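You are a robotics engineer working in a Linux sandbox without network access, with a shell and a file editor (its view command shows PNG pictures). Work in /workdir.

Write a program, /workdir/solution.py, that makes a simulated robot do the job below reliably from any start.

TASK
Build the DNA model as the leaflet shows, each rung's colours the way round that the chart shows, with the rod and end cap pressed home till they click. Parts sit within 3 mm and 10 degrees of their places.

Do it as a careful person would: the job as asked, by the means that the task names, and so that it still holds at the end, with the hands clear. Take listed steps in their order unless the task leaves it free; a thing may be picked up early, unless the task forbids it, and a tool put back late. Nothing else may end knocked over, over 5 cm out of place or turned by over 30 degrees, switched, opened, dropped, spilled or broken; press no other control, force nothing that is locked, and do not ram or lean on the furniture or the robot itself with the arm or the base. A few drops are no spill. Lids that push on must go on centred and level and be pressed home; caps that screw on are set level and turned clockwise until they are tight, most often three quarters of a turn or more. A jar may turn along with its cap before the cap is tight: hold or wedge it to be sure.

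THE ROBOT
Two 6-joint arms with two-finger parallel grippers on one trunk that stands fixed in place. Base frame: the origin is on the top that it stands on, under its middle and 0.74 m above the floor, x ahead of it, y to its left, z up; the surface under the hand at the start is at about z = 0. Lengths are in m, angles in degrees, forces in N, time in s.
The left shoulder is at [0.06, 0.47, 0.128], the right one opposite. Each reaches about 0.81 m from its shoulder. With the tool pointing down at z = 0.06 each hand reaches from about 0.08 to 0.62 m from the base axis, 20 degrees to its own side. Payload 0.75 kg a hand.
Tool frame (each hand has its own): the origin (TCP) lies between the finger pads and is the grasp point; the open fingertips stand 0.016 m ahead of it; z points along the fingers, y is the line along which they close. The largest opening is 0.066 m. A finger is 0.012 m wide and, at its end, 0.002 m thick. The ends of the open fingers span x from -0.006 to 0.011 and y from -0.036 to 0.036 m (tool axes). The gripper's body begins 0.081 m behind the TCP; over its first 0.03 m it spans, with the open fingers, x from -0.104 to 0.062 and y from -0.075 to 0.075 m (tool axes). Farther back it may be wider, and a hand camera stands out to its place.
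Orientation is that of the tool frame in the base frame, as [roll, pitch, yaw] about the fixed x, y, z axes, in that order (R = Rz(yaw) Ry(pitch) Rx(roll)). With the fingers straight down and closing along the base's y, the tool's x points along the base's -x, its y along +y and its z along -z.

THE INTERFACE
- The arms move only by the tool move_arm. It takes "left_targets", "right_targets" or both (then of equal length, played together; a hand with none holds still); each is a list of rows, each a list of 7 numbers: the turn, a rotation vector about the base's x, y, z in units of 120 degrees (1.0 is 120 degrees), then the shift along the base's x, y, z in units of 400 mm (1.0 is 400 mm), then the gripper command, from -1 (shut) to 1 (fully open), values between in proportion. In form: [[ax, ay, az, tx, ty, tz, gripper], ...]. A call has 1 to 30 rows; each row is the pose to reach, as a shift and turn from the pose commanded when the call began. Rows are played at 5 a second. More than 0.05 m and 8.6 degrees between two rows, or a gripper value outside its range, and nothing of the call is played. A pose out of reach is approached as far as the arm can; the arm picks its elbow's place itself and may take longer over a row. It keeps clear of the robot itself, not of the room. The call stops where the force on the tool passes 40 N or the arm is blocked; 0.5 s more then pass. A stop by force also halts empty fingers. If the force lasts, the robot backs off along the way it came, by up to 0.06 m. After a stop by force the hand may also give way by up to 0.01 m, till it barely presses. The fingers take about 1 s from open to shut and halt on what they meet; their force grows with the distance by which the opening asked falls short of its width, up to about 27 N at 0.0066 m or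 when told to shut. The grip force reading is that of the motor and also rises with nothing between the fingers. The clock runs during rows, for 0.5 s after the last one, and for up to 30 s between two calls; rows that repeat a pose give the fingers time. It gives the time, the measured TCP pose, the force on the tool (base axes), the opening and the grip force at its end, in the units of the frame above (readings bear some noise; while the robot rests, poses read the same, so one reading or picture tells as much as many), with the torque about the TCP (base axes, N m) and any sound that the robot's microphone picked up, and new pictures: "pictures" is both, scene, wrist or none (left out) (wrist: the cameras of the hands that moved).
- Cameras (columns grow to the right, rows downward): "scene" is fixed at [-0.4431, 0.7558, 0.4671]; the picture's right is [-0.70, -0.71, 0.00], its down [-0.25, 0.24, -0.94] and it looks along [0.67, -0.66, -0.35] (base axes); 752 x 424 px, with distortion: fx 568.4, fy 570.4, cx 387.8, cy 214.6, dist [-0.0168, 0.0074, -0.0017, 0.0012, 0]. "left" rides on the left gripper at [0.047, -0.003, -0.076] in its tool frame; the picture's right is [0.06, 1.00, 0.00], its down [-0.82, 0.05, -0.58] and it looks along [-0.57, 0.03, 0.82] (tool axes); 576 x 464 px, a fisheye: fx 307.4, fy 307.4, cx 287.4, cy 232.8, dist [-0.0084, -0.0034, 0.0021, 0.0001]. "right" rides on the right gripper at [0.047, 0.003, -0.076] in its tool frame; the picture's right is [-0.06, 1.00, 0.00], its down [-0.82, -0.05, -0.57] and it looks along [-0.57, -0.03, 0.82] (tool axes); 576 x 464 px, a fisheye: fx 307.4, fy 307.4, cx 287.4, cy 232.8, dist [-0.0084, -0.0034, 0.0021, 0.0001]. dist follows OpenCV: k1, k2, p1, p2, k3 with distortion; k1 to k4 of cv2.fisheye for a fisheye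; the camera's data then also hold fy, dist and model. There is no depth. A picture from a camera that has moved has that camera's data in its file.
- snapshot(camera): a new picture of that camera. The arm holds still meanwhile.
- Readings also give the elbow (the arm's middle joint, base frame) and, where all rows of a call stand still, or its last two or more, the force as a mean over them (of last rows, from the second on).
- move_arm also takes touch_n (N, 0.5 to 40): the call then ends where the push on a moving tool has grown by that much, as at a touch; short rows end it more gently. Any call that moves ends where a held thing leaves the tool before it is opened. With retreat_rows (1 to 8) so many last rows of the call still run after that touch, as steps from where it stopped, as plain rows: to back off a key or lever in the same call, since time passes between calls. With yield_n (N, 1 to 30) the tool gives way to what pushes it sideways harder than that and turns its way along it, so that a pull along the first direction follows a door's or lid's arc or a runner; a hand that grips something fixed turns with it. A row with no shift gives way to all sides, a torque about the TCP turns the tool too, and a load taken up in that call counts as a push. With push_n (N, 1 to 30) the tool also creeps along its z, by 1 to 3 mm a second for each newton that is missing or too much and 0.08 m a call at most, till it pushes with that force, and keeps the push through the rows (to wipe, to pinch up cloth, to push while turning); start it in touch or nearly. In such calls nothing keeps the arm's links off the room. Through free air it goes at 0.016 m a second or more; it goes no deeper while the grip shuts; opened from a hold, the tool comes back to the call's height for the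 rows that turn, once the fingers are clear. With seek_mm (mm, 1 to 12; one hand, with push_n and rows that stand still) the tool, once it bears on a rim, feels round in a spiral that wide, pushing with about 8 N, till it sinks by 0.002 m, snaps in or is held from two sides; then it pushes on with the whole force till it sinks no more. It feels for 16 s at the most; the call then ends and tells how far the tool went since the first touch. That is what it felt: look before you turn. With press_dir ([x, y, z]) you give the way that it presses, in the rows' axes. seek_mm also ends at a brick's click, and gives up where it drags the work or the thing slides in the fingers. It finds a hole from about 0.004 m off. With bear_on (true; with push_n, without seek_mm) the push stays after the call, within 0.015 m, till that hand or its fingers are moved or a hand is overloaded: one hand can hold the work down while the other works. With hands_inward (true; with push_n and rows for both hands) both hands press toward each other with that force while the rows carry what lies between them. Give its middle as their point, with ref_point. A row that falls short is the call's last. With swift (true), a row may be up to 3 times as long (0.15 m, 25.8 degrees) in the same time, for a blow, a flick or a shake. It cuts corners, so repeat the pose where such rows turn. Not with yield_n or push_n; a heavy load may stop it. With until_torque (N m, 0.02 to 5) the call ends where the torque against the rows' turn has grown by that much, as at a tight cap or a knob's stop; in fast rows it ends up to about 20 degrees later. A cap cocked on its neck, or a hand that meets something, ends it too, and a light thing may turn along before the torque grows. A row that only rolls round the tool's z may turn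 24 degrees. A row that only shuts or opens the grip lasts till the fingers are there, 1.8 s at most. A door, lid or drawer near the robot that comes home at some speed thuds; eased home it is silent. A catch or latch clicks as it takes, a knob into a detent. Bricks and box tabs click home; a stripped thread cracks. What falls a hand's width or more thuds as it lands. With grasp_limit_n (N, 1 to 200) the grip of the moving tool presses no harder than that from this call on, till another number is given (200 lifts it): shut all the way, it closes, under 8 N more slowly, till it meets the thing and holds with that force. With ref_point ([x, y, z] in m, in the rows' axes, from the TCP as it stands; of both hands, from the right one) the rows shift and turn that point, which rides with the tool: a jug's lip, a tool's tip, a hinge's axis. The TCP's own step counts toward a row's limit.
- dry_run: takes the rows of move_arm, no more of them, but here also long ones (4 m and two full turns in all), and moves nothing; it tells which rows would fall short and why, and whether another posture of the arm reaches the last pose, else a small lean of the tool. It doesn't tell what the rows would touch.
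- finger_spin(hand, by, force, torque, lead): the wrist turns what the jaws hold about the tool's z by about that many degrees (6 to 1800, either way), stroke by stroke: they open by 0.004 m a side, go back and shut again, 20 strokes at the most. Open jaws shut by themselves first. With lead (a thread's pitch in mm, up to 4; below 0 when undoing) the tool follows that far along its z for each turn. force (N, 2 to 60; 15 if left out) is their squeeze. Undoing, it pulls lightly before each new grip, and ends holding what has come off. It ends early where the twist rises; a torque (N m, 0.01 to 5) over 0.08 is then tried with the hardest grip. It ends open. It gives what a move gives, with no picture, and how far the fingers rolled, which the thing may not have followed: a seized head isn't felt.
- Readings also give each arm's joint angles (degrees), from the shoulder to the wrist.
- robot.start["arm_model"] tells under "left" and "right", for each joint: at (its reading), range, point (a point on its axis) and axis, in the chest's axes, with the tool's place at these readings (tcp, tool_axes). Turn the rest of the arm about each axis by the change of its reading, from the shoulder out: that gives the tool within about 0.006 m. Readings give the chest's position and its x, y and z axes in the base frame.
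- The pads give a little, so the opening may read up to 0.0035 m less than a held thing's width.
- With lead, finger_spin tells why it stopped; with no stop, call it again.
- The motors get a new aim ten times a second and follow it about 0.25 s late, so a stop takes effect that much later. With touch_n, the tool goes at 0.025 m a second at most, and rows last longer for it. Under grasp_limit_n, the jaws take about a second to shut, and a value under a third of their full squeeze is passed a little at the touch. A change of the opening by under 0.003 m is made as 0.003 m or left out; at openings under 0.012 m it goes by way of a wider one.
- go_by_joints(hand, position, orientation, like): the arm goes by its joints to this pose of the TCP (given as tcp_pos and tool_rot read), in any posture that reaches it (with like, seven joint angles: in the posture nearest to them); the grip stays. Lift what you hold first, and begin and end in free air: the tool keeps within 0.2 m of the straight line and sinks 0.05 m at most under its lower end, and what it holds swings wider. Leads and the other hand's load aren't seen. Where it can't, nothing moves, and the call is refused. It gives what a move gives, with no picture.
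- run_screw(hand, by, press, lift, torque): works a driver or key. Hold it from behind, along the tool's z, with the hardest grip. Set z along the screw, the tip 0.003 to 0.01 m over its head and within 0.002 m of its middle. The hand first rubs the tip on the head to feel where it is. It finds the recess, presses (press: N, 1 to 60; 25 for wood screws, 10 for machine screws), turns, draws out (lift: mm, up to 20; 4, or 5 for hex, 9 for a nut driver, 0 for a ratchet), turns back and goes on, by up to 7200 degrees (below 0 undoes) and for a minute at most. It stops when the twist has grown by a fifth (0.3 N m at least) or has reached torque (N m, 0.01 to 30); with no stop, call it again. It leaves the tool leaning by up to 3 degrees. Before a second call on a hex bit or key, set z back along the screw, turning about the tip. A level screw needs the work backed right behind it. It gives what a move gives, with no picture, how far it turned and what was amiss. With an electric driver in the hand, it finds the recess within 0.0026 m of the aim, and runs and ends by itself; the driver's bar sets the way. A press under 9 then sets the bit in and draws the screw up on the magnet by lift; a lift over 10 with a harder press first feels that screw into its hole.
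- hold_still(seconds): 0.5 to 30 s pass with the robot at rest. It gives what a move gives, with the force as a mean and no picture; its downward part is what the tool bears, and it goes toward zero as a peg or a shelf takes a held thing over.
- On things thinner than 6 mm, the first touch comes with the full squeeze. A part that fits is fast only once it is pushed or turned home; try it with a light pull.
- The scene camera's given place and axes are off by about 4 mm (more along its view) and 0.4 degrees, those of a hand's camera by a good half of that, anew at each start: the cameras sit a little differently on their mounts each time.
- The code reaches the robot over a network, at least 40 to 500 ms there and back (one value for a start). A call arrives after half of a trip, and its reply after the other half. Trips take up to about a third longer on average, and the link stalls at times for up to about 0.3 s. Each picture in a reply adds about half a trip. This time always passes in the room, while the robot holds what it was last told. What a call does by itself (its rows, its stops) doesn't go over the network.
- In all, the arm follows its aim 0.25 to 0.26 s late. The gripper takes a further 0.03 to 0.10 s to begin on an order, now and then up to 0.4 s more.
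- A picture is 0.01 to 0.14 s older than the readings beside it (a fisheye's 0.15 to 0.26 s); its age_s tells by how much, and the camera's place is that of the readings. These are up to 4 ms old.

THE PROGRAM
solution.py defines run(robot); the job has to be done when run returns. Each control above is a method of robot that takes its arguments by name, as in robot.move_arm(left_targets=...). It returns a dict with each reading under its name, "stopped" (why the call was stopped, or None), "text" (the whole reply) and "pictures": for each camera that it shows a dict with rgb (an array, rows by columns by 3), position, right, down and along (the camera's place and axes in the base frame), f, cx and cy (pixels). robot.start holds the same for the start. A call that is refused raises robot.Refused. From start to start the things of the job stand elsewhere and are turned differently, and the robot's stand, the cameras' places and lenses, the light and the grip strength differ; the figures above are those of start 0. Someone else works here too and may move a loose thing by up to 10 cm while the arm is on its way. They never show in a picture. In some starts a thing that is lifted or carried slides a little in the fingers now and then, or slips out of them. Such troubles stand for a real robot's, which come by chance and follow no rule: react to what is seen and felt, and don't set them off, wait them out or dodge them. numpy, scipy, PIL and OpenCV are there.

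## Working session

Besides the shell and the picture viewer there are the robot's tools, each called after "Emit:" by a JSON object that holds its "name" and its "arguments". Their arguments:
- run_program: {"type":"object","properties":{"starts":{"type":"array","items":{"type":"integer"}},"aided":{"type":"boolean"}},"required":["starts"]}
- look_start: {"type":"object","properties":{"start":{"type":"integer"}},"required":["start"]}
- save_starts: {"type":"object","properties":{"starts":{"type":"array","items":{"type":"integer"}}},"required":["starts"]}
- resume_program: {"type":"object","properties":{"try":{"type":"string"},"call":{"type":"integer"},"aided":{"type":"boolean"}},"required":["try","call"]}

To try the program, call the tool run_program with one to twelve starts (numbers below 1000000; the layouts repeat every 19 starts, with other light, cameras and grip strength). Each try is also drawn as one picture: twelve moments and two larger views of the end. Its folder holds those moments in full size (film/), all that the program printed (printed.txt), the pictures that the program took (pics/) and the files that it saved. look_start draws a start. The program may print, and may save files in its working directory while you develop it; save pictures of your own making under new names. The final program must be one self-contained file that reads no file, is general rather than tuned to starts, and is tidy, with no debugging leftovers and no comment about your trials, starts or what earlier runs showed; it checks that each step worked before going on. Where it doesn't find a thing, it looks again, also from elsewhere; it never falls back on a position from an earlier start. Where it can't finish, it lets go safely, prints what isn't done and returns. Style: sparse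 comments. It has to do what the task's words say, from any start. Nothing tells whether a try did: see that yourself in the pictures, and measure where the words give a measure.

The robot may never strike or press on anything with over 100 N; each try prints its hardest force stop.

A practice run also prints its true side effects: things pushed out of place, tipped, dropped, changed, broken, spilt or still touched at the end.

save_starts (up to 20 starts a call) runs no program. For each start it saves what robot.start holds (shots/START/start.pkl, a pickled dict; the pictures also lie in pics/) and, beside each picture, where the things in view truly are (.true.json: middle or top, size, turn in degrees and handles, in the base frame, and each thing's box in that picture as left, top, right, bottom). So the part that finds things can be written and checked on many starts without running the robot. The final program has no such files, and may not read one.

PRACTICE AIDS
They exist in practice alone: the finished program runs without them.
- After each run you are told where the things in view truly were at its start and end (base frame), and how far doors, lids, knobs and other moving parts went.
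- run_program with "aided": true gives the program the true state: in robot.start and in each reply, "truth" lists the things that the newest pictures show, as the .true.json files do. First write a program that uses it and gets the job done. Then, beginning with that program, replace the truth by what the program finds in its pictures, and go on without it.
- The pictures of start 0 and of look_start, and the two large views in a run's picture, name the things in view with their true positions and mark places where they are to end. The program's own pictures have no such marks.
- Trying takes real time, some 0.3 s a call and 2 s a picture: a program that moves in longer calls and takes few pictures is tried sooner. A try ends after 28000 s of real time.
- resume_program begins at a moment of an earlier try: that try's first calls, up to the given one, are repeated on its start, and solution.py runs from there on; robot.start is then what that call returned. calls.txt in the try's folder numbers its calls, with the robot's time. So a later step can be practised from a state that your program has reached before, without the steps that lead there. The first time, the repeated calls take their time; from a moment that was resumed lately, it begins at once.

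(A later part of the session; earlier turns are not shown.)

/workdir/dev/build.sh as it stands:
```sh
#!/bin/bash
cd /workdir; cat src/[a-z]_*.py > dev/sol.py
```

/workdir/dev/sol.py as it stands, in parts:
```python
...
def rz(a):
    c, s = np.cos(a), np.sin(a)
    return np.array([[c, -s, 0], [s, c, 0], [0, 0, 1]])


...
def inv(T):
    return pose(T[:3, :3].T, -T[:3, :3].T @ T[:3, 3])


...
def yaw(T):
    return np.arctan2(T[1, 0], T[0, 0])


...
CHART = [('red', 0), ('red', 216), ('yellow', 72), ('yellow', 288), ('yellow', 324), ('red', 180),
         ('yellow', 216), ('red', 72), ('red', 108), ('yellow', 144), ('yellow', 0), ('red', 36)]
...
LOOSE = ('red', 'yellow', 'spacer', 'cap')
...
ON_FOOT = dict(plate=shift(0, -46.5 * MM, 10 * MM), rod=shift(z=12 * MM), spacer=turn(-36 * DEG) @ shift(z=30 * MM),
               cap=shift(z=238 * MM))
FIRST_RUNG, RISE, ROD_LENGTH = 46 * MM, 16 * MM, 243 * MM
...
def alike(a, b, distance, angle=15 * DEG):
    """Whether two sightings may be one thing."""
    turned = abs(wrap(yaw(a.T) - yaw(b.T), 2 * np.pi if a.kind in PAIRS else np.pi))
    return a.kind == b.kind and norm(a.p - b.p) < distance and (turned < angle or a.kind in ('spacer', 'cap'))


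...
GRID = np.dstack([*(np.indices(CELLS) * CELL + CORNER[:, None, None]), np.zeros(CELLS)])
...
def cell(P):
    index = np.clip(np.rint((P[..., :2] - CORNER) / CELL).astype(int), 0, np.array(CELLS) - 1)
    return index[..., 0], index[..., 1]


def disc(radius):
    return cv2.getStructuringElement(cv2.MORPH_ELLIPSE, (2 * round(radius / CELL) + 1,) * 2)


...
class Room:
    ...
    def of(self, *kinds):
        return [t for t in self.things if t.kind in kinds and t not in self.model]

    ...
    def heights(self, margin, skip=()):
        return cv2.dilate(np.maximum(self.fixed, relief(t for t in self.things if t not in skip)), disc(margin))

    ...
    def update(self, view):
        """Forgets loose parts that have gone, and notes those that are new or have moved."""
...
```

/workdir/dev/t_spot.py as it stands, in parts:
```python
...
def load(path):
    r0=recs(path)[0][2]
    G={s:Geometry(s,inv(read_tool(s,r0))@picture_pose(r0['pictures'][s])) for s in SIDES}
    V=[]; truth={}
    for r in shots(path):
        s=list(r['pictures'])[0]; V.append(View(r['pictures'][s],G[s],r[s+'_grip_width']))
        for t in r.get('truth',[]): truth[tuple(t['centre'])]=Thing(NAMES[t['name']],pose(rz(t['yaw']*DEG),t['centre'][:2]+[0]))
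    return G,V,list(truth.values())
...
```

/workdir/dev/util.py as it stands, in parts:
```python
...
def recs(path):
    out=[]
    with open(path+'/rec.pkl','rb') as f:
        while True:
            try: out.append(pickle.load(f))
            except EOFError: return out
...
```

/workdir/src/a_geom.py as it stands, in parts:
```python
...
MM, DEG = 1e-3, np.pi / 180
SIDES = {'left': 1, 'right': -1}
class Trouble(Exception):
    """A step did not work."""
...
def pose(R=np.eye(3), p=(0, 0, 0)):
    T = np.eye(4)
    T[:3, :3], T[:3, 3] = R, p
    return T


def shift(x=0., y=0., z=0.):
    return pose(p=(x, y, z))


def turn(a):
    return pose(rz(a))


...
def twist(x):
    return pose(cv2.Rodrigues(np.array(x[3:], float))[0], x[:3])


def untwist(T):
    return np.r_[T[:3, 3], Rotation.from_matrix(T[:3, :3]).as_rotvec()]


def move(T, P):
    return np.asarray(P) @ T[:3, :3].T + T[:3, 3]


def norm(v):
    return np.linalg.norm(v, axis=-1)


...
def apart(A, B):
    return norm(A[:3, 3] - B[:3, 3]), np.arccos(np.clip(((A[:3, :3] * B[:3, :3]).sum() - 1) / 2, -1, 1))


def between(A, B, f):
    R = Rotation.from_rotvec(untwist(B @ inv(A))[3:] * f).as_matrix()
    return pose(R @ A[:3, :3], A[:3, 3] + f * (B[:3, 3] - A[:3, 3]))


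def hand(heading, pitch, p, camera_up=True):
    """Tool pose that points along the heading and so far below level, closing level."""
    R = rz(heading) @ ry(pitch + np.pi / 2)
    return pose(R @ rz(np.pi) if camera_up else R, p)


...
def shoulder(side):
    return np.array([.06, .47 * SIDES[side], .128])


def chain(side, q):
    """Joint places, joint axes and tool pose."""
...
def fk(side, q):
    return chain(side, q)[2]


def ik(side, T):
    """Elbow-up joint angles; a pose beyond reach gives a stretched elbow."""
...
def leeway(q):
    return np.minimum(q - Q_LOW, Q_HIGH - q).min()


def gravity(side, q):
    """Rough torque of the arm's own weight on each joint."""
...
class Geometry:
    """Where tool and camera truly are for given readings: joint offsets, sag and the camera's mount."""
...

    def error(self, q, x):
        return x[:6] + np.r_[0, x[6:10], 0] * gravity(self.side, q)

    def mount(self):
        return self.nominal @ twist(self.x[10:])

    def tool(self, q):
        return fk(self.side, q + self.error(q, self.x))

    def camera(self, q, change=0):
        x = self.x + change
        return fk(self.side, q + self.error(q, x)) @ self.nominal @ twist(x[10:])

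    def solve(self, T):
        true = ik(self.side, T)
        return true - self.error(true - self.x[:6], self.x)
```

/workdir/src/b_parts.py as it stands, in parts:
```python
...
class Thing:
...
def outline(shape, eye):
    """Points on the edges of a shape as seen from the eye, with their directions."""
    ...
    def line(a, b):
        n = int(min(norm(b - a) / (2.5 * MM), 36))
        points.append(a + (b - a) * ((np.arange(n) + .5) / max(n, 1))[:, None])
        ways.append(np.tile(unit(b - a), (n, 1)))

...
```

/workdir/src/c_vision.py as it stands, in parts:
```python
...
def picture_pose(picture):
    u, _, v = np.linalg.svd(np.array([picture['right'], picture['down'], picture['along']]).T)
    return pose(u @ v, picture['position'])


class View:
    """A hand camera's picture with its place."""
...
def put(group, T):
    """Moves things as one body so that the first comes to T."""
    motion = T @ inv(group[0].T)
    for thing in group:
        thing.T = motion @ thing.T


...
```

```bash
cd /workdir/dev; cat arm1.py exp2.py rec.py t_cal.py t_spot.py util.py
```

```text
import pickle
SLACK = np.array([0.3, 0.45, 0.5, 0.12, 0.12, 0.15]) * RAD

def hand(az, pitch, p, flip=False):
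    R = rz(az * RAD) @ ry((pitch + 90) * RAD)
    return pose(R @ rz(np.pi) if flip else R, p)

def between(A, B, f):
    rv = Rot.from_matrix(B[:3, :3] @ A[:3, :3].T).as_rotvec()
    return pose(Rot.from_rotvec(rv * f).as_matrix() @ A[:3, :3], A[:3, 3] + f * (B[:3, 3] - A[:3, 3]))

def apart(A, B):
    return np.linalg.norm(A[:3, 3] - B[:3, 3]), np.linalg.norm(Rot.from_matrix(B[:3, :3] @ A[:3, :3].T).as_rotvec(degrees=True))

LOG = []
class Arm:
    def __init__(s, robot, side):
        s.robot, s.side = robot, side
        s.lead = np.zeros(6); s.g = 1.0
        s.take(robot.start)
    def take(s, r):
        s.r = r
        s.T = tcp(s.side, r)
        q = joints(s.side, r)
        qi = ik(s.side, s.T, q)
        s.q = q if qi is None or np.abs(qi - q).max() > 0.5 * RAD else qi
    def play(s, qs, hold=1, **kw):
        q0, C0 = s.q, fk(s.side, s.q + s.lead)
        lead, last, rows = s.lead.copy(), s.q, []
        for q in qs:
            d = q - last; last = q
            lead = np.where(np.abs(d) > 0.02 * RAD, np.sign(d) * SLACK, lead)
            C = fk(s.side, q + lead)
            rows.append([*Rot.from_matrix(C[:3, :3] @ C0[:3, :3].T).as_rotvec(degrees=True) / 120, *(C[:3, 3] - C0[:3, 3]) / 0.4, s.g])
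        rows += rows[-1:] * hold
        s.take(s.robot.move_arm(**{s.side + '_targets': np.array(rows).tolist()}, **kw))
        s.lead = np.clip(last + lead - s.q, -SLACK, SLACK)
    def go(s, T, step=0.03, astep=7.0, g=None, **kw):
        if g is not None: s.g = g
        d, a = apart(s.T, T)
        n = max(1, int(np.ceil(max(d / step, a / astep))))
        qs, q = [], s.q
        for i in range(n):
            q = ik(s.side, between(s.T, T, (i + 1) / n), q); qs.append(q)
        while qs:
            s.play(qs[:25], **kw); qs = qs[25:]
    def settle(s, T, tol=0.0007, tries=8, **kw):
        errs = []
        for i in range(tries):
            s.go(T, **kw)
            errs.append(np.round((s.T - T)[:3, 3] * 1000, 1).tolist())
            if apart(s.T, T)[0] < tol: break
        return errs
    def snap(s, tag, **extra):
        r = dict(s.r); r.update(s.robot.snapshot(camera=s.side)); r.update(extra)
        LOG.append((tag, r))
        return r
def free(s, T, **kw):
    q1 = ik(s.side, T)
    f = np.linspace(0, 1, 41); Ts = [fk(s.side, s.q + (q1 - s.q) * k) for k in f]
    d = np.array([apart(a, b) for a, b in zip(Ts, Ts[1:])]).max(0) * 40
    n = int(np.ceil(max(d[0] / .04, d[1] / 7.5, np.abs(q1 - s.q).max() / RAD / 10, 1)))
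    qs = [s.q + (q1 - s.q) * (k + 1) / n for k in range(n)]
    while qs:
        s.play(qs[:25], **kw); qs = qs[25:]
    if any('reach' in k for k in s.r): print('short', s.r['text'][-600:])

def run(robot):
    L, R = Arm(robot, 'left'), Arm(robot, 'right')
    for A, s in ((L, 1), (R, -1)):
        q = A.q.copy(); T = A.T.copy()
        T[:2, 3] = shoulder(A.side)[:2] + .8 * (T[:2, 3] - shoulder(A.side)[:2]); T[2, 3] = .32
        A.go(T)
    for A, s in ((L, 1), (R, -1)):
        free(A, hand(0, 90, [.3, .42 * s, .32]))
    for A, s in ((L, 1), (R, -1)):
        for x, y, z, az, p, flip in ((.4, .42, .32, 0, 90, 0), (.4, .2, .31, 0, 90, 0), (.26, .16, .31, 0, 95, 0), (.24, .42, .32, 0, 95, 0), (.17, .25, .31, -20, 100, 0),
                                     (.27, .07, .29, -70, 70, 0), (.3, .04, .29, -100, 50, 1), (.3, .04, .16, -100, 50, 1), (.27, .06, .16, -25, 55, 1), (.27, .06, .29, -25, 50, 1)):
            free(A, hand(az * s, p, [x, y * s, z], flip)); A.snap('s')
        if s == 1 and HYST:
            q = A.q.copy(); C0 = fk(A.side, q)
            for d in [1] * 10 + [-1] * 16 + [1] * 16:
                q = q + d * np.array([.1, .15, .15, .08, .08, .1]) * RAD; C = fk(A.side, q)
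                robot.move_arm(left_targets=[[*Rot.from_matrix(C[:3, :3] @ C0[:3, :3].T).as_rotvec(degrees=True) / 120, *(C[:3, 3] - C0[:3, 3]) / 0.4, 1]])
                C0 = C
            A.take(robot.hold_still(seconds=2))
        free(A, hand(0, 90, [.27, .12 * s, .3]))
        free(A, hand(0, 90, [.3, .42 * s, .32]))
HYST = True


import pickle as _pk, time as _tm
class _Rec:
    def __init__(s, robot):
        s._r, s.start, s.Refused = robot, robot.start, robot.Refused
        s._f = open('rec.pkl', 'wb'); _pk.dump(('start', {}, robot.start), s._f)
    def __getattr__(s, name):
        def call(**kw):
            r = getattr(s._r, name)(**kw)
            _pk.dump((name, kw, r), s._f); s._f.flush()
            return r
        return call
_run = run
def run(robot):
    _run(_Rec(robot))
from t_spot import *
np.set_printoptions(precision=2,suppress=True,linewidth=200)
def run_one(path):
    G,V,truth=load(path); t=time.time()
    for g in G.values(): find_mount([v for v in V if v.geometry is g][:5])
    R=Room(); R.things=calibrate_roughly(V); R.find_ground(V)
    R.things=[t for t in R.things if R.table[cell(t.p)]]
    ok=R.locate('foot',V),R.locate('holder',V)
    calibrate_finely(V,R.things)
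    for v in V: v.prepare(); R.update(v)
    things=R.things; E=[];extra=[]
    for th in things:
        m=[k for k in truth if k.kind==th.kind and norm((k.p-th.p)[:2])<.03]
        if m: E.append(np.r_[(th.p-m[0].p)[:2]/MM,wrap(yaw(th.T)-yaw(m[0].T))/DEG if th.kind not in('cap','spacer','rod') else 0])
        elif th.kind not in('holder','cap'): extra.append((th.kind,th.p[:2]))
    E=np.array(E); miss=[(k.kind,k.p[:2]) for k in truth if not any(k.kind==th.kind and norm((k.p-th.p)[:2])<.03 for th in things)]
    play=np.array([v.play for v in V])
    print(path[8:],'%.1fs'%(time.time()-t),ok,'n',len(things),'maxerr',abs(E).max(0),'play %.0f'%((play/PLAY)**2).sum(),'extra',extra,'miss',miss,*[(g.guess[10:13]/MM,g.x[10:13]/MM) for g in G.values()])
    return G,V,R,truth
if __name__=='__main__':
    ims=[]
    for st in sys.argv[1:]:
        G,V,R,truth=run_one('../runs/'+st)
        ims.append(np.dstack([R.table*120,*[np.clip(R.heights(.004)**.4*330,0,255)]*2]).astype(np.uint8)[::-1,::-1])
        pickle.dump((G,R),open('/tmp/room_%s.pkl'%st,'wb'))
    sheet(ims,4,'/tmp/a.png')
from util import *; from sol import *
import sys,time
NAMES={'red and green rung':'red','yellow and blue rung':'yellow','model foot':'foot','black spacer':'spacer','name plate':'plate','centre rod':'rod','end cap':'cap'}
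def read_tool(side,r): return pose(Rotation.from_euler('xyz',r[side+'_tool_rot'],degrees=True).as_matrix(),r[side+'_tcp_pos'])
def load(path):
    r0=recs(path)[0][2]
    G={s:Geometry(s,inv(read_tool(s,r0))@picture_pose(r0['pictures'][s])) for s in SIDES}
    V=[]; truth={}
    for r in shots(path):
        s=list(r['pictures'])[0]; V.append(View(r['pictures'][s],G[s],r[s+'_grip_width']))
        for t in r.get('truth',[]): truth[tuple(t['centre'])]=Thing(NAMES[t['name']],pose(rz(t['yaw']*DEG),t['centre'][:2]+[0]))
    return G,V,list(truth.values())
def draw(v,things,S=1,im=None,col=(255,0,255)):
    if im is None: im=cv2.resize(np.ascontiguousarray(v.rgb[:,:,::-1]).astype(np.uint8),None,fx=S,fy=S,interpolation=cv2.INTER_CUBIC)
    for t in things:
        P,_=outline(t.shape,move(inv(t.T),v.eye)); W=move(t.T,P); d=norm(W-v.eye)
        ok=cast(things,v.eye,unit(W-v.eye))[0]>d-.0012
        for u in v.project(W[ok]): cv2.circle(im,tuple(np.round((u+.5)*S-.5).astype(int).tolist()),0 if S<3 else 1,col,-1)
    return im
if __name__=='__main__':
    ims=[]
    for st in sys.argv[1:]:
        G,V,truth=load('../runs/007_start'+st); t=time.time()
        for v in V:
            f=v.spot(); im=draw(v,[])
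            for th,P,uv in f:
                cv2.putText(im,th.kind[:2],tuple(uv.mean(0).astype(int).tolist()),0,.8,(255,0,255),2)
            ims.append(im[:380])
        print(time.time()-t)
    sheet(ims,5,'/tmp/a.png',.68)
import pickle, numpy as np, cv2
def recs(path):
    out=[]
    with open(path+'/rec.pkl','rb') as f:
        while True:
            try: out.append(pickle.load(f))
            except EOFError: return out
def shots(path):
    last=None; out=[]
    for name,kw,r in recs(path):
        if name=='snapshot':
            d=dict(last); d.update(r); out.append(d)
        else: last=r
    return out
def sheet(ims,cols,name,scale=1):
    ims=[np.ascontiguousarray(i) for i in ims]
    while len(ims)%cols: ims.append(np.zeros_like(ims[0]))
    im=np.vstack([np.hstack(ims[i:i+cols]) for i in range(0,len(ims),cols)])
    if scale!=1: im=cv2.resize(im,None,fx=scale,fy=scale,interpolation=cv2.INTER_AREA if scale<1 else cv2.INTER_CUBIC)
    cv2.imwrite(name,im)
```

```bash
cd /workdir; python - <<'E'
import re
p='src/c_vision.py'; s=open(p).read()
s=s.replace('''    motion = T @ inv(group[0].T)
    for thing in group:
        thing.T = motion @ thing.T
''','''    motion = T @ np.linalg.inv(group[0].T)
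    for thing in group:
        thing.T = motion @ thing.T
''')
open(p,'w').write(s)
E
dev/build.sh; cd dev; time python t_cal.py 007_start{1,2,5,8,9,13,15,18} 006_start{0,3,4,15}
```

```text
locate foot 1.05
  ways [(0.6459197786998617, 467), (0.9331550802139037, 698)]
locate holder 0.92
  ways [(0.71939736346516, 382), (0.7967332123411979, 439)]
calibration 107 0.23498498958835723
007_start1 9.1s (True, True) n 18 maxerr [10.59  3.29  1.34] play 19 extra [] miss [] (array([ 2.05,  0.82, -3.77]), array([ 1.9 ,  0.7 , -3.92])) (array([-1.98,  2.19, -0.04]), array([-1.53,  2.24, -0.29]))
locate foot 1.05
  ways [(0.6783783783783783, 502), (0.8101092896174863, 593)]
locate holder 0.87
  ways [(0.7058823529411765, 456), (0.8516949152542372, 603)]
calibration 110 0.26505661536880537
007_start2 8.9s (True, True) n 18 maxerr [6.49 3.99 1.  ] play 93 extra [] miss [] (array([-0.24, -0.58,  1.97]), array([-0.27, -0.48,  2.26])) (array([ 0.35, -0.39,  1.26]), array([ 1.12, -0.79,  1.65]))
locate foot 1.07
  ways [(0.5893108298171589, 419), (0.8561872909698997, 512)]
locate holder 0.83
  ways [(0.6747404844290658, 390), (0.7628865979381443, 444)]
calibration 116 0.25529332919692616
007_start5 8.8s (True, True) n 18 maxerr [5.17 3.86 0.95] play 51 extra [] miss [] (array([1.44, 2.18, 5.95]), array([2.12, 2.01, 5.82])) (array([ 2.61, -0.88,  1.43]), array([ 2.6 , -0.76,  1.01]))
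locate foot 1.06
  ways [(0.5641492265696088, 620), (0.822680412371134, 798)]
locate holder 0.84
  ways [(0.7618296529968455, 483), (0.6689303904923599, 394)]
calibration 101 0.26428458275337585
007_start8 8.9s (True, True) n 18 maxerr [10.69  7.82  1.6 ] play 25 extra [] miss [] (array([ 0.02,  0.81, -1.03]), array([ 0.57,  1.02, -1.26])) (array([2.75, 1.37, 1.05]), array([2.96, 0.85, 0.39]))
locate foot 1.06
  ways [(0.4300341296928328, 378), (0.760998810939358, 640)]
locate holder 0.85
  ways [(0.7075471698113207, 450), (0.6003184713375797, 377)]
calibration 115 0.2457521264841368
007_start9 9.2s (True, True) n 18 maxerr [5.08 2.8  0.83] play 19 extra [] miss [] (array([1.65, 0.95, 4.37]), array([1.73, 0.96, 4.22])) (array([ 1.12,  0.14, -2.62]), array([ 1.33, -0.01, -2.5 ]))
locate foot 1.04
  ways [(0.9379084967320261, 574), (0.6939799331103679, 415)]
locate holder 0.88
  ways [(0.7481031866464339, 493), (0.8206521739130435, 604)]
calibration 109 0.25523280462323217
007_start13 9.3s (True, True) n 18 maxerr [4.59 3.79 1.04] play 24 extra [] miss [] (array([-0.16, -3.2 , -0.8 ]), array([ 0.24, -2.99, -1.51])) (array([-0.78, -1.18, -1.65]), array([-1.04, -0.92, -1.8 ]))
locate foot 1.05
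  ways [(0.6666666666666666, 410), (0.9178947368421052, 436)]
locate holder 0.85
  ways [(0.7068965517241379, 492), (0.8276877761413843, 562)]
calibration 100 0.2575553588164613
007_start15 8.9s (True, True) n 18 maxerr [4.17 3.11 0.55] play 57 extra [] miss [] (array([0.18, 1.93, 7.19]), array([0.36, 2.7 , 7.96])) (array([ 1.69, -2.15,  0.98]), array([ 2.51, -1.85,  1.86]))
locate foot 1.07
  ways [(0.9472972972972973, 701), (0.6794380587484036, 532)]
locate holder 0.87
  ways [(0.6931818181818182, 244), (0.7824933687002652, 295)]
calibration 116 0.25416188483170465
007_start18 8.9s (True, True) n 18 maxerr [4.88 2.23 0.96] play 20 extra [] miss [] (array([-0.23, -0.55,  2.28]), array([ 0.29, -0.41,  2.59])) (array([ 1.53, -0.39, -2.43]), array([ 1.8 , -0.9 , -2.32]))
locate foot 1.05
  ways [(0.7002881844380403, 729), (0.49937106918238994, 397)]
locate holder 0.86
  ways [(0.6014492753623188, 415), (0.793002915451895, 544)]
calibration 113 0.27016541947461103
006_start0 8.8s (True, True) n 18 maxerr [11.14  3.12  1.21] play 64 extra [] miss [] (array([-0.82,  0.51,  0.72]), array([-0.3 ,  0.84,  1.26])) (array([-0.2 ,  1.24,  1.28]), array([-0.13,  0.76,  0.89]))
locate foot 1.06
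  ways [(0.4713302752293578, 411), (0.7058823529411765, 648)]
locate holder 0.87
  ways [(0.8370786516853933, 447), (0.7869198312236287, 373)]
calibration 116 0.2556410753585305
006_start3 8.8s (True, True) n 18 maxerr [3.16 4.26 0.45] play 36 extra [] miss [] (array([ 2.31, -0.32, -3.32]), array([ 2.57,  0.02, -3.29])) (array([-2.34,  2.15, -4.43]), array([-1.93,  1.66, -4.34]))
locate foot 1.06
  ways [(0.6448863636363636, 454), (0.7908113391984359, 809)]
locate holder 0.8
  ways [(0.775609756097561, 477), (0.7160278745644599, 411)]
calibration 101 0.2756288367668892
moved red [ 0.29 -0.2   0.  ] 0.83 126
006_start4 8.8s (True, True) n 18 maxerr [2.51 3.94 0.6 ] play 24 extra [] miss [] (array([ 1.74, -1.3 , -2.11]), array([ 1.76, -1.52, -1.98])) (array([ 0.39,  0.54, -0.57]), array([ 0.59,  0.89, -0.26]))
locate foot 1.05
  ways [(0.36116910229645094, 346), (0.6211453744493393, 564)]
locate holder 0.87
  ways [(0.7640891218872871, 583), (0.8410513141426783, 672)]
calibration 107 0.27203812569258357
006_start15 8.8s (True, True) n 18 maxerr [4.09 2.01 0.59] play 66 extra [] miss [] (array([0.17, 1.9 , 7.21]), array([0.46, 2.5 , 7.56])) (array([ 1.7 , -2.11,  0.87]), array([ 2.47, -2.22,  1.38]))
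real	1m51.312s
user	1m51.668s
sys	0m1.852s
```

View /workdir/start0/pics/000_scene.png

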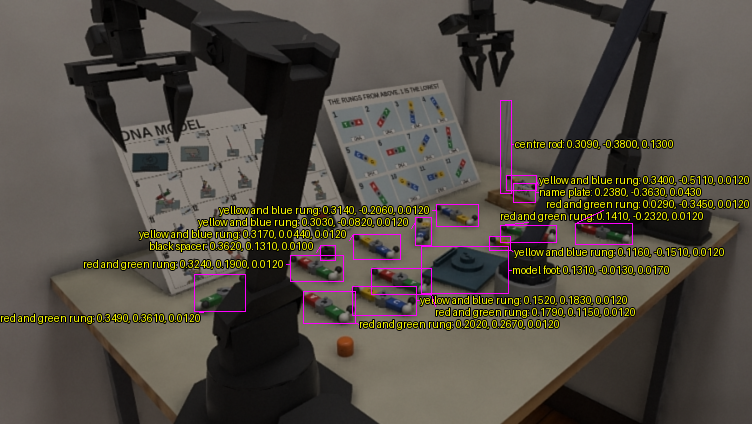

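```bash
cd /workdir; df -h . | tail -1; ls runs; ls runs/007_start1 runs/007_start1/pics | head -40; head -12 runs/007_start1/calls.txt | cut -c1-220; ls shots shots/3 shots/3/pics; cd dev; python - <<'E'
from util import *
R=recs('../runs/007_start1')
r=R[3][2]; print(r.keys()); print(r['text'])
s=[x for x in R if x[0]=='snapshot'][0][2]; print(s.keys(), s['text']); p=s['pictures']['left']; print({k:v for k,v in p.items() if k!='rgb'})
import glob
for f in sorted(glob.glob('../runs/007_start1/pics/*left.png'))[:3]:
    print(f, np.abs(cv2.imread(f)[:,:,::-1].astype(int)-p['rgb']).max())
E
```

```text
/dev/vda        252G  2.0G   80G   3% /
002_start1
003_start1
004_start1
005_start1
006_start0
006_start15
006_start18
006_start3
006_start4
006_start8
007_start1
007_start13
007_start15
007_start18
007_start2
007_start5
007_start8
007_start9
runs/007_start1:
calls.txt
film
film.png
pics
printed.txt
rec.pkl
solution.py

runs/007_start1/pics:
000_left.json
000_left.png
000_right.json
000_right.png
000_scene.json
000_scene.png
007_left.json
007_left.png
010_left.json
010_left.png
012_left.json
012_left.png
014_left.json
014_left.png
017_left.json
017_left.png
019_left.json
019_left.png
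022_left.json
022_left.png
024_left.json
024_left.png
028_left.json
028_left.png
031_left.json
031_left.png
088_right.json
088_right.png
090_right.json
090_right.png
1 1.6 s move_arm
2 3.3 s move_arm
3 5.9 s move_arm
4 8.2 s move_arm
5 9.7 s move_arm
6 9.8 s snapshot
7 12.2 s move_arm
8 12.3 s snapshot
9 14.1 s move_arm
10 14.2 s snapshot
11 16.9 s move_arm
12 17.1 s snapshot
shots:
0
1
10
11
12
13
14
15
16
17
18
2
3
4
5
6
7
8
9

shots/3:
pics
start.pkl

shots/3/pics:
000_left.json
000_left.png
000_left.true.json
000_right.json
000_right.png
000_right.true.json
000_scene.json
000_scene.png
000_scene.true.json
dict_keys(['stopped', 'text', 'time', 'left_tcp_pos', 'left_tool_rot', 'left_wrist_force', 'left_moment', 'left_grip_width', 'left_gripper_force', 'left_joint angles', 'left_elbow', 'right_tcp_pos', 'right_tool_rot', 'right_wrist_force', 'right_moment', 'right_grip_width', 'right_gripper_force', 'right_joint angles', 'right_elbow', "left joints allow a turn about the tool's z of", 'chest position', 'chest axes', 'truth', 'pictures'])
time: 5.9
left_tcp_pos: [0.2983, 0.4228, 0.3249]
left_tool_rot: [-178.9, -0.5, -179.8]
left_wrist_force: [3.5, -1.2, 2.9]
left_moment: [0.06, 0.04, 0.08]
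left_grip_width: 0.066
left_gripper_force: 0.0
left_joint angles: [10.2, -19.0, 0.0, 90.8, 1.2, 108.5, 10.8]
left_elbow: [0.0199, 0.4771, 0.431]
right_tcp_pos: [0.2705, -0.2051, 0.3216]
right_tool_rot: [-179.0, -0.7, -179.5]
right_wrist_force: [2.7, 3.2, 2.2]
right_moment: [0.04, 0.03, 0.06]
right_grip_width: 0.066
right_gripper_force: 0.0
right_joint angles: [51.5, -0.4, 0.0, 72.4, 0.0, 109.3, 51.0]
right_elbow: [0.096, -0.4248, 0.4281]
left joints allow a turn about the tool's z of: [180.0, -160.0]
chest position: [-0.0, 0.0, 0.128]
chest axes: [[1.0, 0.0, 0.0], [0.0, 1.0, 0.0], [0.0, 0.0, 1.0]]
dict_keys(['stopped', 'text', 'taken', 'truth', 'pictures']) taken
{'position': array([0.3577, 0.4183, 0.3934]), 'right': array([-0.064 ,  0.9979, -0.0033]), 'down': array([0.8187, 0.0544, 0.5717]), 'along': array([ 0.5706,  0.0339, -0.8205]), 'f': 307.4, 'cx': 287.4, 'cy': 232.8, 'fy': 307.4, 'dist': array([-0.0084, -0.0034,  0.0021,  0.0001]), 'model': 'fisheye', 'age_s': 0.225}
../runs/007_start1/pics/000_left.png 183
../runs/007_start1/pics/007_left.png 0
../runs/007_start1/pics/010_left.png 170
```

```bash
cd /workdir; python - <<'E'
p='src/a_geom.py'; s=open(p).read()
old=s[s.index('    def error(self, q, x):'):]
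new='''    def error(self, q, x):
        return x[:6] + np.r_[0, x[6:10], 0] * gravity(self.side, q)

    def true(self, q):
        return q + self.error(q, self.x)

    def read(self, q):
        return q - self.error(q - self.x[:6], self.x)

    def mount(self):
        return self.nominal @ twist(self.x[10:])

    def camera(self, q, change=0):
        x = self.x + change
        return fk(self.side, q + self.error(q, x)) @ self.nominal @ twist(x[10:])
'''
s=s.replace(old,new)
open(p,'w').write(s)
E
cat > src/f_arm.py <<'E'


# ---------------------------------------------------------------- the arms

OPEN = 66 * MM
SLACK = np.array([.27, .7, .22, .13, .15, .15]) * DEG
DROOP = np.array([0, -.7, -.15, 0, -.1, 0]) * DEG
STIFFNESS = np.array([43, 265, 227, 10, 37, 10.4])


def steps(side, a, b, length, angle):
    """Joint angles from a to b, no step longer than given."""
    poses = [fk(side, q) for q in np.linspace(a, b, 7)]
    far, turned = np.max([apart(A, B) for A, B in zip(poses, poses[1:])], 0) * 6
    count = max(far / length, turned / angle, np.abs(b - a).max() / angle / 1.3)
    return list(np.linspace(a, b, int(count) + 2)[1:])


class Arm:
    """Moves one arm in true coordinates, leading each joint by what its friction holds back."""

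    def __init__(self, robot, side):
        self.robot, self.side = robot, side
        mount = inv(self.tool_reading(robot.start)) @ picture_pose(robot.start['pictures'][side])
        self.geometry = Geometry(side, mount)
        self.lead, self.width, self.held, self.hold = np.zeros(6), OPEN, None, None
        self.note(robot.start)

    def tool_reading(self, reply):
        R = Rotation.from_euler('xyz', reply[self.side + '_tool_rot'], degrees=True).as_matrix()
        return pose(R, reply[self.side + '_tcp_pos'])

    def note(self, reply):
        self.reading, self.opening = ik(self.side, self.tool_reading(reply)), reply[self.side + '_grip_width']
        self.clicked = 'click' in reply['text']
        self.force = reply[self.side + '_wrist_force'] #dbg
        if self.held:
            self.held.T = self.T @ self.hold

    @property
    def q(self):
        return self.geometry.true(self.reading)

    @property
    def T(self):
        return fk(self.side, self.q)

    def command(self, aims, rest=1):
        """Plays joint aims. The lead that is left is kept whole, as the hand may bear on something."""
        last, path = self.reading + self.lead, []
        for aim in aims:
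            path += steps(self.side, path[-1] if path else last, aim, 48 * MM, 8.3 * DEG)
        path += path[-1:] * rest
        while path:
            rows, base = [], fk(self.side, last + DROOP)
            for last in path[:30]:
                C = fk(self.side, last + DROOP)
                rows.append([*untwist(C @ inv(base))[3:] / (120 * DEG), *(C - base)[:3, 3] / .4, self.width / OPEN * 2 - 1])
            path = path[30:]
            reply = self.robot.move_arm(**{self.side + '_targets': np.array(rows).tolist()})
            self.note(reply)
            self.lead = last - self.reading
            if reply['stopped'] or any('out of reach' in key for key in reply):
                print(reply['text']) #dbg
                self.lead = np.zeros(6)
                raise Trouble(reply['stopped'] or 'a pose is out of reach')

    def play(self, qs, rest=1, free=True):
        lead, last, aims = np.clip(self.lead, -SLACK, SLACK), self.reading, []
        for q in map(self.geometry.read, qs):
            going = np.abs(q - last) > .08 * DEG
            lead, last = np.where(going, np.sign(q - last) * SLACK, lead), np.where(going, q, last)
            aims.append(q + lead)
        self.command(aims, rest)
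        if free:
            self.lead = np.clip(self.lead, -SLACK, SLACK)

    def swing(self, q, pace=40 * MM):
        self.play(steps(self.side, self.q, q, pace, 3.3 * pace))

    def glide(self, T, pace=15 * MM, free=True):
        """Moves the tool along a straight line. Gives what is left of the way."""
        start = self.T
        far, turned = apart(start, T)
        count = int(max(far / pace, turned / (3.3 * pace))) + 1
        self.play([ik(self.side, between(start, T, (k + 1) / count)) for k in range(count)], free=free)
        print('   glide', self.side, round(far / MM), ((T - self.T)[:3, 3] / MM).round(1), round(apart(T, self.T)[1] / DEG, 2), np.round(self.force, 1), (self.lead / DEG).round(2)) #dbg
        return (T - self.T)[:3, 3]

    def settle(self, T, within=.7 * MM, pace=15 * MM):
        for _ in range(5):
            left = norm(self.glide(T, pace))
            if left < within:
                break
        if left > 3 * MM:
            raise Trouble('the hand is held up')

    def grip(self, width):
        self.width = width
        self.command([self.reading + self.lead], rest=2)

    def take(self, thing):
        self.held, self.hold = thing, inv(self.T) @ thing.T

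    def let_go(self, width):
        self.held = None
        self.grip(width)

    def look(self):
        view = View(self.robot.snapshot(camera=self.side)['pictures'][self.side], self.geometry, self.opening)
        self.lead, self.reading = self.lead + self.reading - view.q, view.q
        if self.held:
            self.held.T = self.T @ self.hold
        return view
E
cat > src/g_plan.py <<'E'


# ---------------------------------------------------------------- grips and ways

def surface(*corners):
    axes = [np.linspace(a, b, (b - a) // 13 + 2) for a, b in zip(corners[:3], corners[3:])]
    P = np.stack(np.meshgrid(*axes), -1).reshape(-1, 3)
    return P[((P == P.min(0)) | (P == P.max(0))).any(1)] * MM


PALM = np.vstack([surface(40, -12, -90, 62, 12, -69), surface(-35, -75, -111, 35, 75, -81),
                  surface(-108, -25, -140, -30, 25, -81), surface(-35, -35, -240, 35, 35, -111)])
BLADE = np.array([(2.6 + a * np.interp(z, (-56, -34, 16), (31, 23, 5.3)), b * np.interp(z, (-34, 16), (20, 2)), z)
                  for z in np.linspace(16, -81, 11) for a in (-1, 0, 1) for b in (0, 1)]) * MM
PINCH = np.array([2.6, 0, 9]) * MM
BACK = shift(z=-60 * MM)

# By kind: width between the fingers, their opening on the way in, and how many turns of it are alike.
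WIDTH = dict(red=28 * MM, yellow=28 * MM, spacer=28 * MM, cap=24 * MM, plate=3 * MM, rod=10 * MM)
GAPE = {kind: width + 22 * MM for kind, width in WIDTH.items()}
SYMMETRY = dict(red=1, yellow=1, spacer=2, cap=24, plate=2, rod=24)


class Grip:
    """The tool's pose on a part, and how much is against it."""

    def __init__(self, heading, pitch, x, z, cost, camera_up=True):
        self.T = hand(heading * DEG, pitch * DEG, (x * MM, 0, z * MM), camera_up) @ shift(*-PINCH)
        self.cost = cost * DEG
        self.name = (heading, pitch, x, camera_up) #dbg


def hub_grips(pitches, headings):
    return [Grip(h, pitch, 0, 12.5, cost) for pitch in pitches for h, cost in headings]


# At a pitch of 48 degrees the camera just clears the rod, and the palm just clears the table.
ALONG_BAR = [(end + s * a, cost) for end in (0, 180) for s in (1, -1) for a, cost in ((4, 0), (11, 1), (17, 5))]
ALL_ROUND = [(a, 0) for a in range(0, 180, 12)]
FITTING = dict(red=hub_grips([48], ALONG_BAR), yellow=hub_grips([48], ALONG_BAR), spacer=hub_grips([48], ALL_ROUND),
               cap=[Grip(0, pitch, 0, 15, (90 - pitch) / 5) for pitch in (90, 75, 65, 55, 47)],
               rod=[Grip(0, pitch, 0, 75, (44 - pitch) / 2) for pitch in (44, 37, 30)],
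               plate=[Grip(0, pitch, x, 24, abs(90 - pitch) / 10 + abs(x) / 8)
                      for pitch in (125, 108, 90, 75, 60, 48) for x in (0, -16, 16)])
CARRYING = dict(FITTING, red=hub_grips([90, 75, 60, 48], ALONG_BAR), yellow=hub_grips([90, 75, 60, 48], ALONG_BAR),
                spacer=hub_grips([90, 70, 50], ALL_ROUND[::2]))


def raised(T, height):
    return shift(z=height) @ T


def body(side, q, width, cargo=np.zeros((0, 3))):
    """Points of a hand, its forearm and what it carries."""
    places, _, T = chain(side, q)
    finger = BLADE + (0, width / 2, 0)
    forearm = np.linspace(places[2], places[3], 16)[:, None] + 30 * MM * CIRCLE[::4] - (0, 0, 30 * MM)
    return np.vstack([move(T, np.vstack([PALM, finger, finger * (1, -1, 1), cargo])), forearm.reshape(-1, 3)])


def points_of(kind):
    return outline(SHAPES[kind], np.ones(3))[0]


def span(a, b):
    return norm((a - b) * (.5, .5, .4, .15, .2, .1))


class Space:
    """The room that is free above the table, with a tight and a wide margin."""

    def __init__(self, room, skip=()):
        self.tight, self.wide = room.heights(4 * MM, skip), room.heights(16 * MM, skip)

    @staticmethod
    def gap(heights, P):
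        return (P[:, 2] - heights[cell(P)]).min()

    def ease(self, arm, T, width, rise):
        """Room left in the joints to work at a pose, to back off from it and to lift; below 0 where it can't be."""
        poses = [T @ BACK, T] + [raised(T, z) for z in np.linspace(0, rise, int(rise / .09) + 2)[1:]]
        qs, room = [], 15 * DEG
        for P in poses:
            qs.append(ik(arm.side, P))
            room = min(room, leeway(qs[-1] - arm.geometry.x[:6]))
            if room < 0 or T[1, 3] * SIDES[arm.side] < -.22:
                return -1
        if np.abs(np.diff(qs, axis=0)).max() > 50 * DEG:
            return -1
        P = body(arm.side, qs[1], width)
        if min(self.gap(self.tight, P - T[:3, 2] * back) for back in (0, .012, .025, .04, .06)) < 2.5 * MM:
            return -1
        return room if self.gap(self.wide, P) > 0 else room / 2

    def options(self, arms, kind, T, grips, rise=50 * MM):
        """For each arm and grip: its ease, the part's pose and the joint angles, in each of the part's like turns."""
        found = {}
        for a in np.arange(SYMMETRY[kind]) * 2 * np.pi / SYMMETRY[kind]:
            for arm in arms:
                for grip in grips:
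                    tool = T @ turn(a) @ grip.T
                    ease = self.ease(arm, tool, GAPE[kind], rise)
                    if ease > 0:
                        found.setdefault((arm, grip), []).append((ease, T @ turn(a), ik(arm.side, tool)))
        return found

    def route(self, arm, goal):
        """A clear way: up from the start, through the joints and down to the goal. Gives its stations."""
        cargo = move(arm.hold, points_of(arm.held.kind)) if arm.held else np.zeros((0, 3))

        def free(q):
            return self.gap(self.wide, body(arm.side, q, arm.opening, cargo)) > 15 * MM

        def above(T):
            qs = [ik(arm.side, T)]
            for z in np.arange(.03, .33, .03):
                q = ik(arm.side, raised(T, z))
                if leeway(q) < -3 * DEG or np.abs(q - qs[-1]).max() > 30 * DEG:
                    break
                qs.append(q)
            return [q for q in qs if free(q)]

        def clear(a, b):
            return all(map(free, np.linspace(a, b, int(span(a, b) / .01) + 3)[1:-1]))

        here, there, dice = arm.q, ik(arm.side, goal), np.random.default_rng(0)
        ways = [[a, b] for a in above(arm.T) for b in above(goal)]
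        for k in dice.integers(len(ways), size=400) if ways else ():
            via = np.mean(ways[k], 0) + dice.normal((0, -20, 0, 0, 0, 0), 20) * DEG
            if leeway(via) > 0 and free(via):
                ways.append([ways[k][0], via, ways[k][1]])
        for way in sorted(ways, key=lambda way: sum(map(span, [here] + way, way + [there])) + .1 * len(way)):
            if all(map(clear, way, way[1:])):
                return way
        raise Trouble('no clear way')


def join(picks, ends):
    """The best pair of a way to take a part and a way to set it down: merit, arm, grip and the part's two poses."""
    pairs = [(min(a, b) + .1 * (a + b) - grip.cost - 3 * DEG * norm(qa - qb), arm, grip, A, B)
             for (arm, grip), firsts in picks.items() for a, A, qa in firsts for b, B, qb in ends.get((arm, grip), ())]
    return max(pairs, key=lambda pair: pair[0], default=None)
E
```

```text
(no output)
```

```bash
cd /workdir; cat >> src/g_plan.py <<'E'


def lay_bys(room, space, part):
    """Clear spots on the table, the nearest first."""
    clear = cv2.erode(np.uint8(room.table & (space.wide == 0)), disc(16 * MM))[::8, ::8]
    spots = GRID[::8, ::8][clear > 0]
    return spots[np.argsort(norm(spots - part.p) + .5 * np.abs(spots[:, 1]))]


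def relay(room, space, part, picks, ends):
    """The best way to lay a part down so that it can be taken again as one of the ends needs."""
    wanted = sorted(ends, key=lambda key: key[1].cost - max(end[0] for end in ends[key]))
    wanted = [key for arm in {key[0] for key in ends} for key in [k for k in wanted if k[0] is arm][:2]]
    points, best = points_of(part.kind), None
    for spot in lay_bys(room, space, part):
        for arm, grip in wanted:
            radial = np.arctan2(*(spot - shoulder(arm.side))[1::-1])
            for heading in radial + np.array([0, 25, -25, 50, -50]) * DEG:
                S = pose(rz(heading - np.arctan2(*grip.T[1::-1, 2])), spot)
                under = cell(move(S, points))
                if space.wide[under].any() or not room.table[under].all():
                    continue
                again = join(space.options([arm], part.kind, S, [grip]), ends)
                if not again or best and again[0] <= best[0]:
                    continue
                downs = {}
                for carrier, hold in picks:
                    downs.update(space.options([carrier], part.kind, S, [hold]))
                first = join(picks, downs)
                if first and (not best or min(first[0], again[0]) > best[0]):
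                    best = (min(first[0], again[0]), *first[1:])
                    if best[0] > 7 * DEG:
                        return best
    return best


def plan(room, arms, kind, place, rise):
    """The next move towards a place: part, arm, grip, the part's poses before and after, and if it is the last."""
    ends = Space(room, [t for t in room.model if t.kind == 'rod']).options(arms, kind, place, FITTING[kind], rise)
    if not ends:
        raise Trouble('its place is out of reach')
    parts = sorted(room.of(kind), key=lambda part: norm(part.p - place[:3, 3]))
    spaces, moves = {part: Space(room, [part]) for part in parts}, []
    for part in parts:
        way = join(spaces[part].options(arms, kind, part.T, {grip: 0 for _, grip in ends}), ends)
        moves += [(way[0] + 5 * DEG, part, *way[1:], True)] if way else []
    for part in parts if kind in LOOSE else ():
        if any(move[0] > 5 * DEG for move in moves):
            break
        way = relay(room, spaces[part], part, spaces[part].options(arms, kind, part.T, CARRYING[kind]), ends)
        moves += [(way[0], part, *way[1:], False)] if way else []
    if not moves:
        raise Trouble('no way to take it')
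    print('  plan', kind, 'ends', round(max(e[0] for v in ends.values() for e in v) / DEG), 'merit', round(max(m[0] for m in moves) / DEG)) #dbg
    return max(moves, key=lambda move: move[0])[1:]
E
dev/build.sh; cat > dev/t_plan.py <<'E'
from util import *; from sol import *
import sys,time
np.set_printoptions(precision=3,suppress=True,linewidth=200)
class Fake(Arm):
    def __init__(s,g): s.geometry,s.side,s.held,s.opening=g,g.side,None,OPEN; s.put(hand(0,np.pi/2,(.3,.42*SIDES[s.side],.32),False))
    def put(s,T): s.reading=s.geometry.read(ik(s.side,T))
def go(R,a,T):
    t=time.time()
    w=Space(R,[a.held]).route(a,T); a.put(T)
    return '%d/%.1fs'%(len(w),time.time()-t)
def sim(G,R):
    arms=[Fake(g) for g in G.values()]; foot=R.model[0]; n=0
    print('foot',foot.p,round(yaw(foot.T)/DEG))
    jobs=[('plate',ON_FOOT['plate'],.05),('rod',ON_FOOT['rod'],.045),('spacer',ON_FOOT['spacer'],.245)]+[(k,turn(a*DEG)@shift(z=FIRST_RUNG+i*RISE),.275-FIRST_RUNG-i*RISE) for i,(k,a) in enumerate(CHART)]+[('cap',ON_FOOT['cap'],.037)]
    for kind,P,rise in jobs:
        for k in range(3):
            t=time.time()
            try: part,arm,grip,A,B,last=plan(R,arms,kind,foot.T@P,rise)
            except Trouble as e: print('!!!!',kind,e); break
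            t=time.time()-t
            part.T=A
            try:
                arm.opening=OPEN; r1=go(R,arm,A@grip.T@BACK); arm.put(A@grip.T); arm.take(part); arm.opening=WIDTH[kind]
                r2=go(R,arm,raised(B@grip.T,rise if last else .03))
            except Trouble as e: print('!!!!',e); r1=r2=''
            arm.held=None; arm.put(B@grip.T@BACK); part.T=B; arm.opening=GAPE[kind]
            if VERB: print('    ',kind,arm.side,grip.name,A[:2,3],'->',B[:2,3],last,'%.1fs'%t,r1,r2)
            if last: R.model.append(part); break
            n+=1
    print('relays',n)
VERB=True
if __name__=='__main__':
    for st in sys.argv[1:]:
        sim(*pickle.load(open('/tmp/room_%s.pkl'%st,'rb')))
E
cd dev; time python t_plan.py 007_start1
```

```text
foot [ 0.272 -0.003 -0.   ] -83
  plan plate ends 15 merit -3
     plate right (0, 125, 0, True) [ 0.377 -0.402] -> [ 0.225 -0.008] True 0.1s 2/0.1s 2/0.1s
  plan rod ends 15 merit 20
     rod right (0, 44, 0, True) [ 0.45  -0.404] -> [ 0.272 -0.003] True 0.1s 2/0.1s 2/0.1s
  plan spacer ends 15 merit 12
     spacer left (132, 48, 0, True) [0.414 0.498] -> [ 0.272 -0.003] True 0.0s 2/0.1s 3/0.2s
  plan red ends 15 merit 12
     red right (184, 48, 0, True) [ 0.241 -0.223] -> [ 0.272 -0.003] True 0.1s 2/0.1s 3/0.2s
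  plan red ends 15 merit 14
!!!! no clear way
     red left (184, 48, 0, True) [0.305 0.343] -> [ 0.272 -0.003] True 0.1s  
  plan yellow ends 15 merit 19
     yellow left (-4, 48, 0, True) [0.289 0.234] -> [ 0.272 -0.003] True 0.1s 2/0.1s 3/0.1s
  plan yellow ends 15 merit 21
     yellow right (176, 48, 0, True) [ 0.278 -0.143] -> [ 0.272 -0.003] True 0.1s 3/0.1s 2/0.1s
  plan yellow ends 15 merit 9
     yellow right (4, 60, 0, True) [ 0.388 -0.062] -> [ 0.308 -0.16 ] False 0.2s 3/0.1s 2/0.1s
  plan yellow ends 15 merit 14
     yellow right (163, 48, 0, True) [ 0.308 -0.16 ] -> [ 0.272 -0.003] True 0.1s 3/0.1s 2/0.1s
  plan red ends 15 merit 7
!!!! no clear way
     red left (169, 48, 0, True) [0.147 0.36 ] -> [ 0.272 -0.003] True 0.1s  
  plan yellow ends 15 merit 13
     yellow right (-4, 48, 0, True) [ 0.435 -0.194] -> [ 0.272 -0.003] True 0.0s 3/0.1s 3/0.2s
  plan red ends 15 merit 18
     red left (-11, 48, 0, True) [0.279 0.129] -> [ 0.272 -0.003] True 0.0s 3/0.1s 2/0.1s
  plan red ends 15 merit 9
     red left (176, 75, 0, True) [0.431 0.232] -> [0.436 0.224] False 0.1s 2/0.1s 2/0.1s
  plan red ends 15 merit 14
     red left (197, 48, 0, True) [0.436 0.224] -> [ 0.272 -0.003] True 0.0s 2/0.1s 2/0.1s
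  plan yellow ends 15 merit 12
     yellow right (-17, 48, 0, True) [ 0.383 -0.315] -> [ 0.272 -0.003] True 0.0s 2/0.1s 2/0.1s
  plan yellow ends 15 merit 19
     yellow left (-4, 48, 0, True) [0.429 0.075] -> [ 0.272 -0.003] True 0.0s 2/0.1s 2/0.1s
  plan red ends 15 merit 15
     red right (169, 48, 0, True) [ 0.177 -0.377] -> [ 0.272 -0.003] True 0.0s 2/0.1s 3/0.1s
  plan cap ends 15 merit 14
     cap left (0, 65, 0, True) [0.486 0.33 ] -> [ 0.272 -0.003] True 0.1s 2/0.1s 2/0.1s
relays 2
real	0m4.911s
user	0m4.949s
sys	0m0.085s
```

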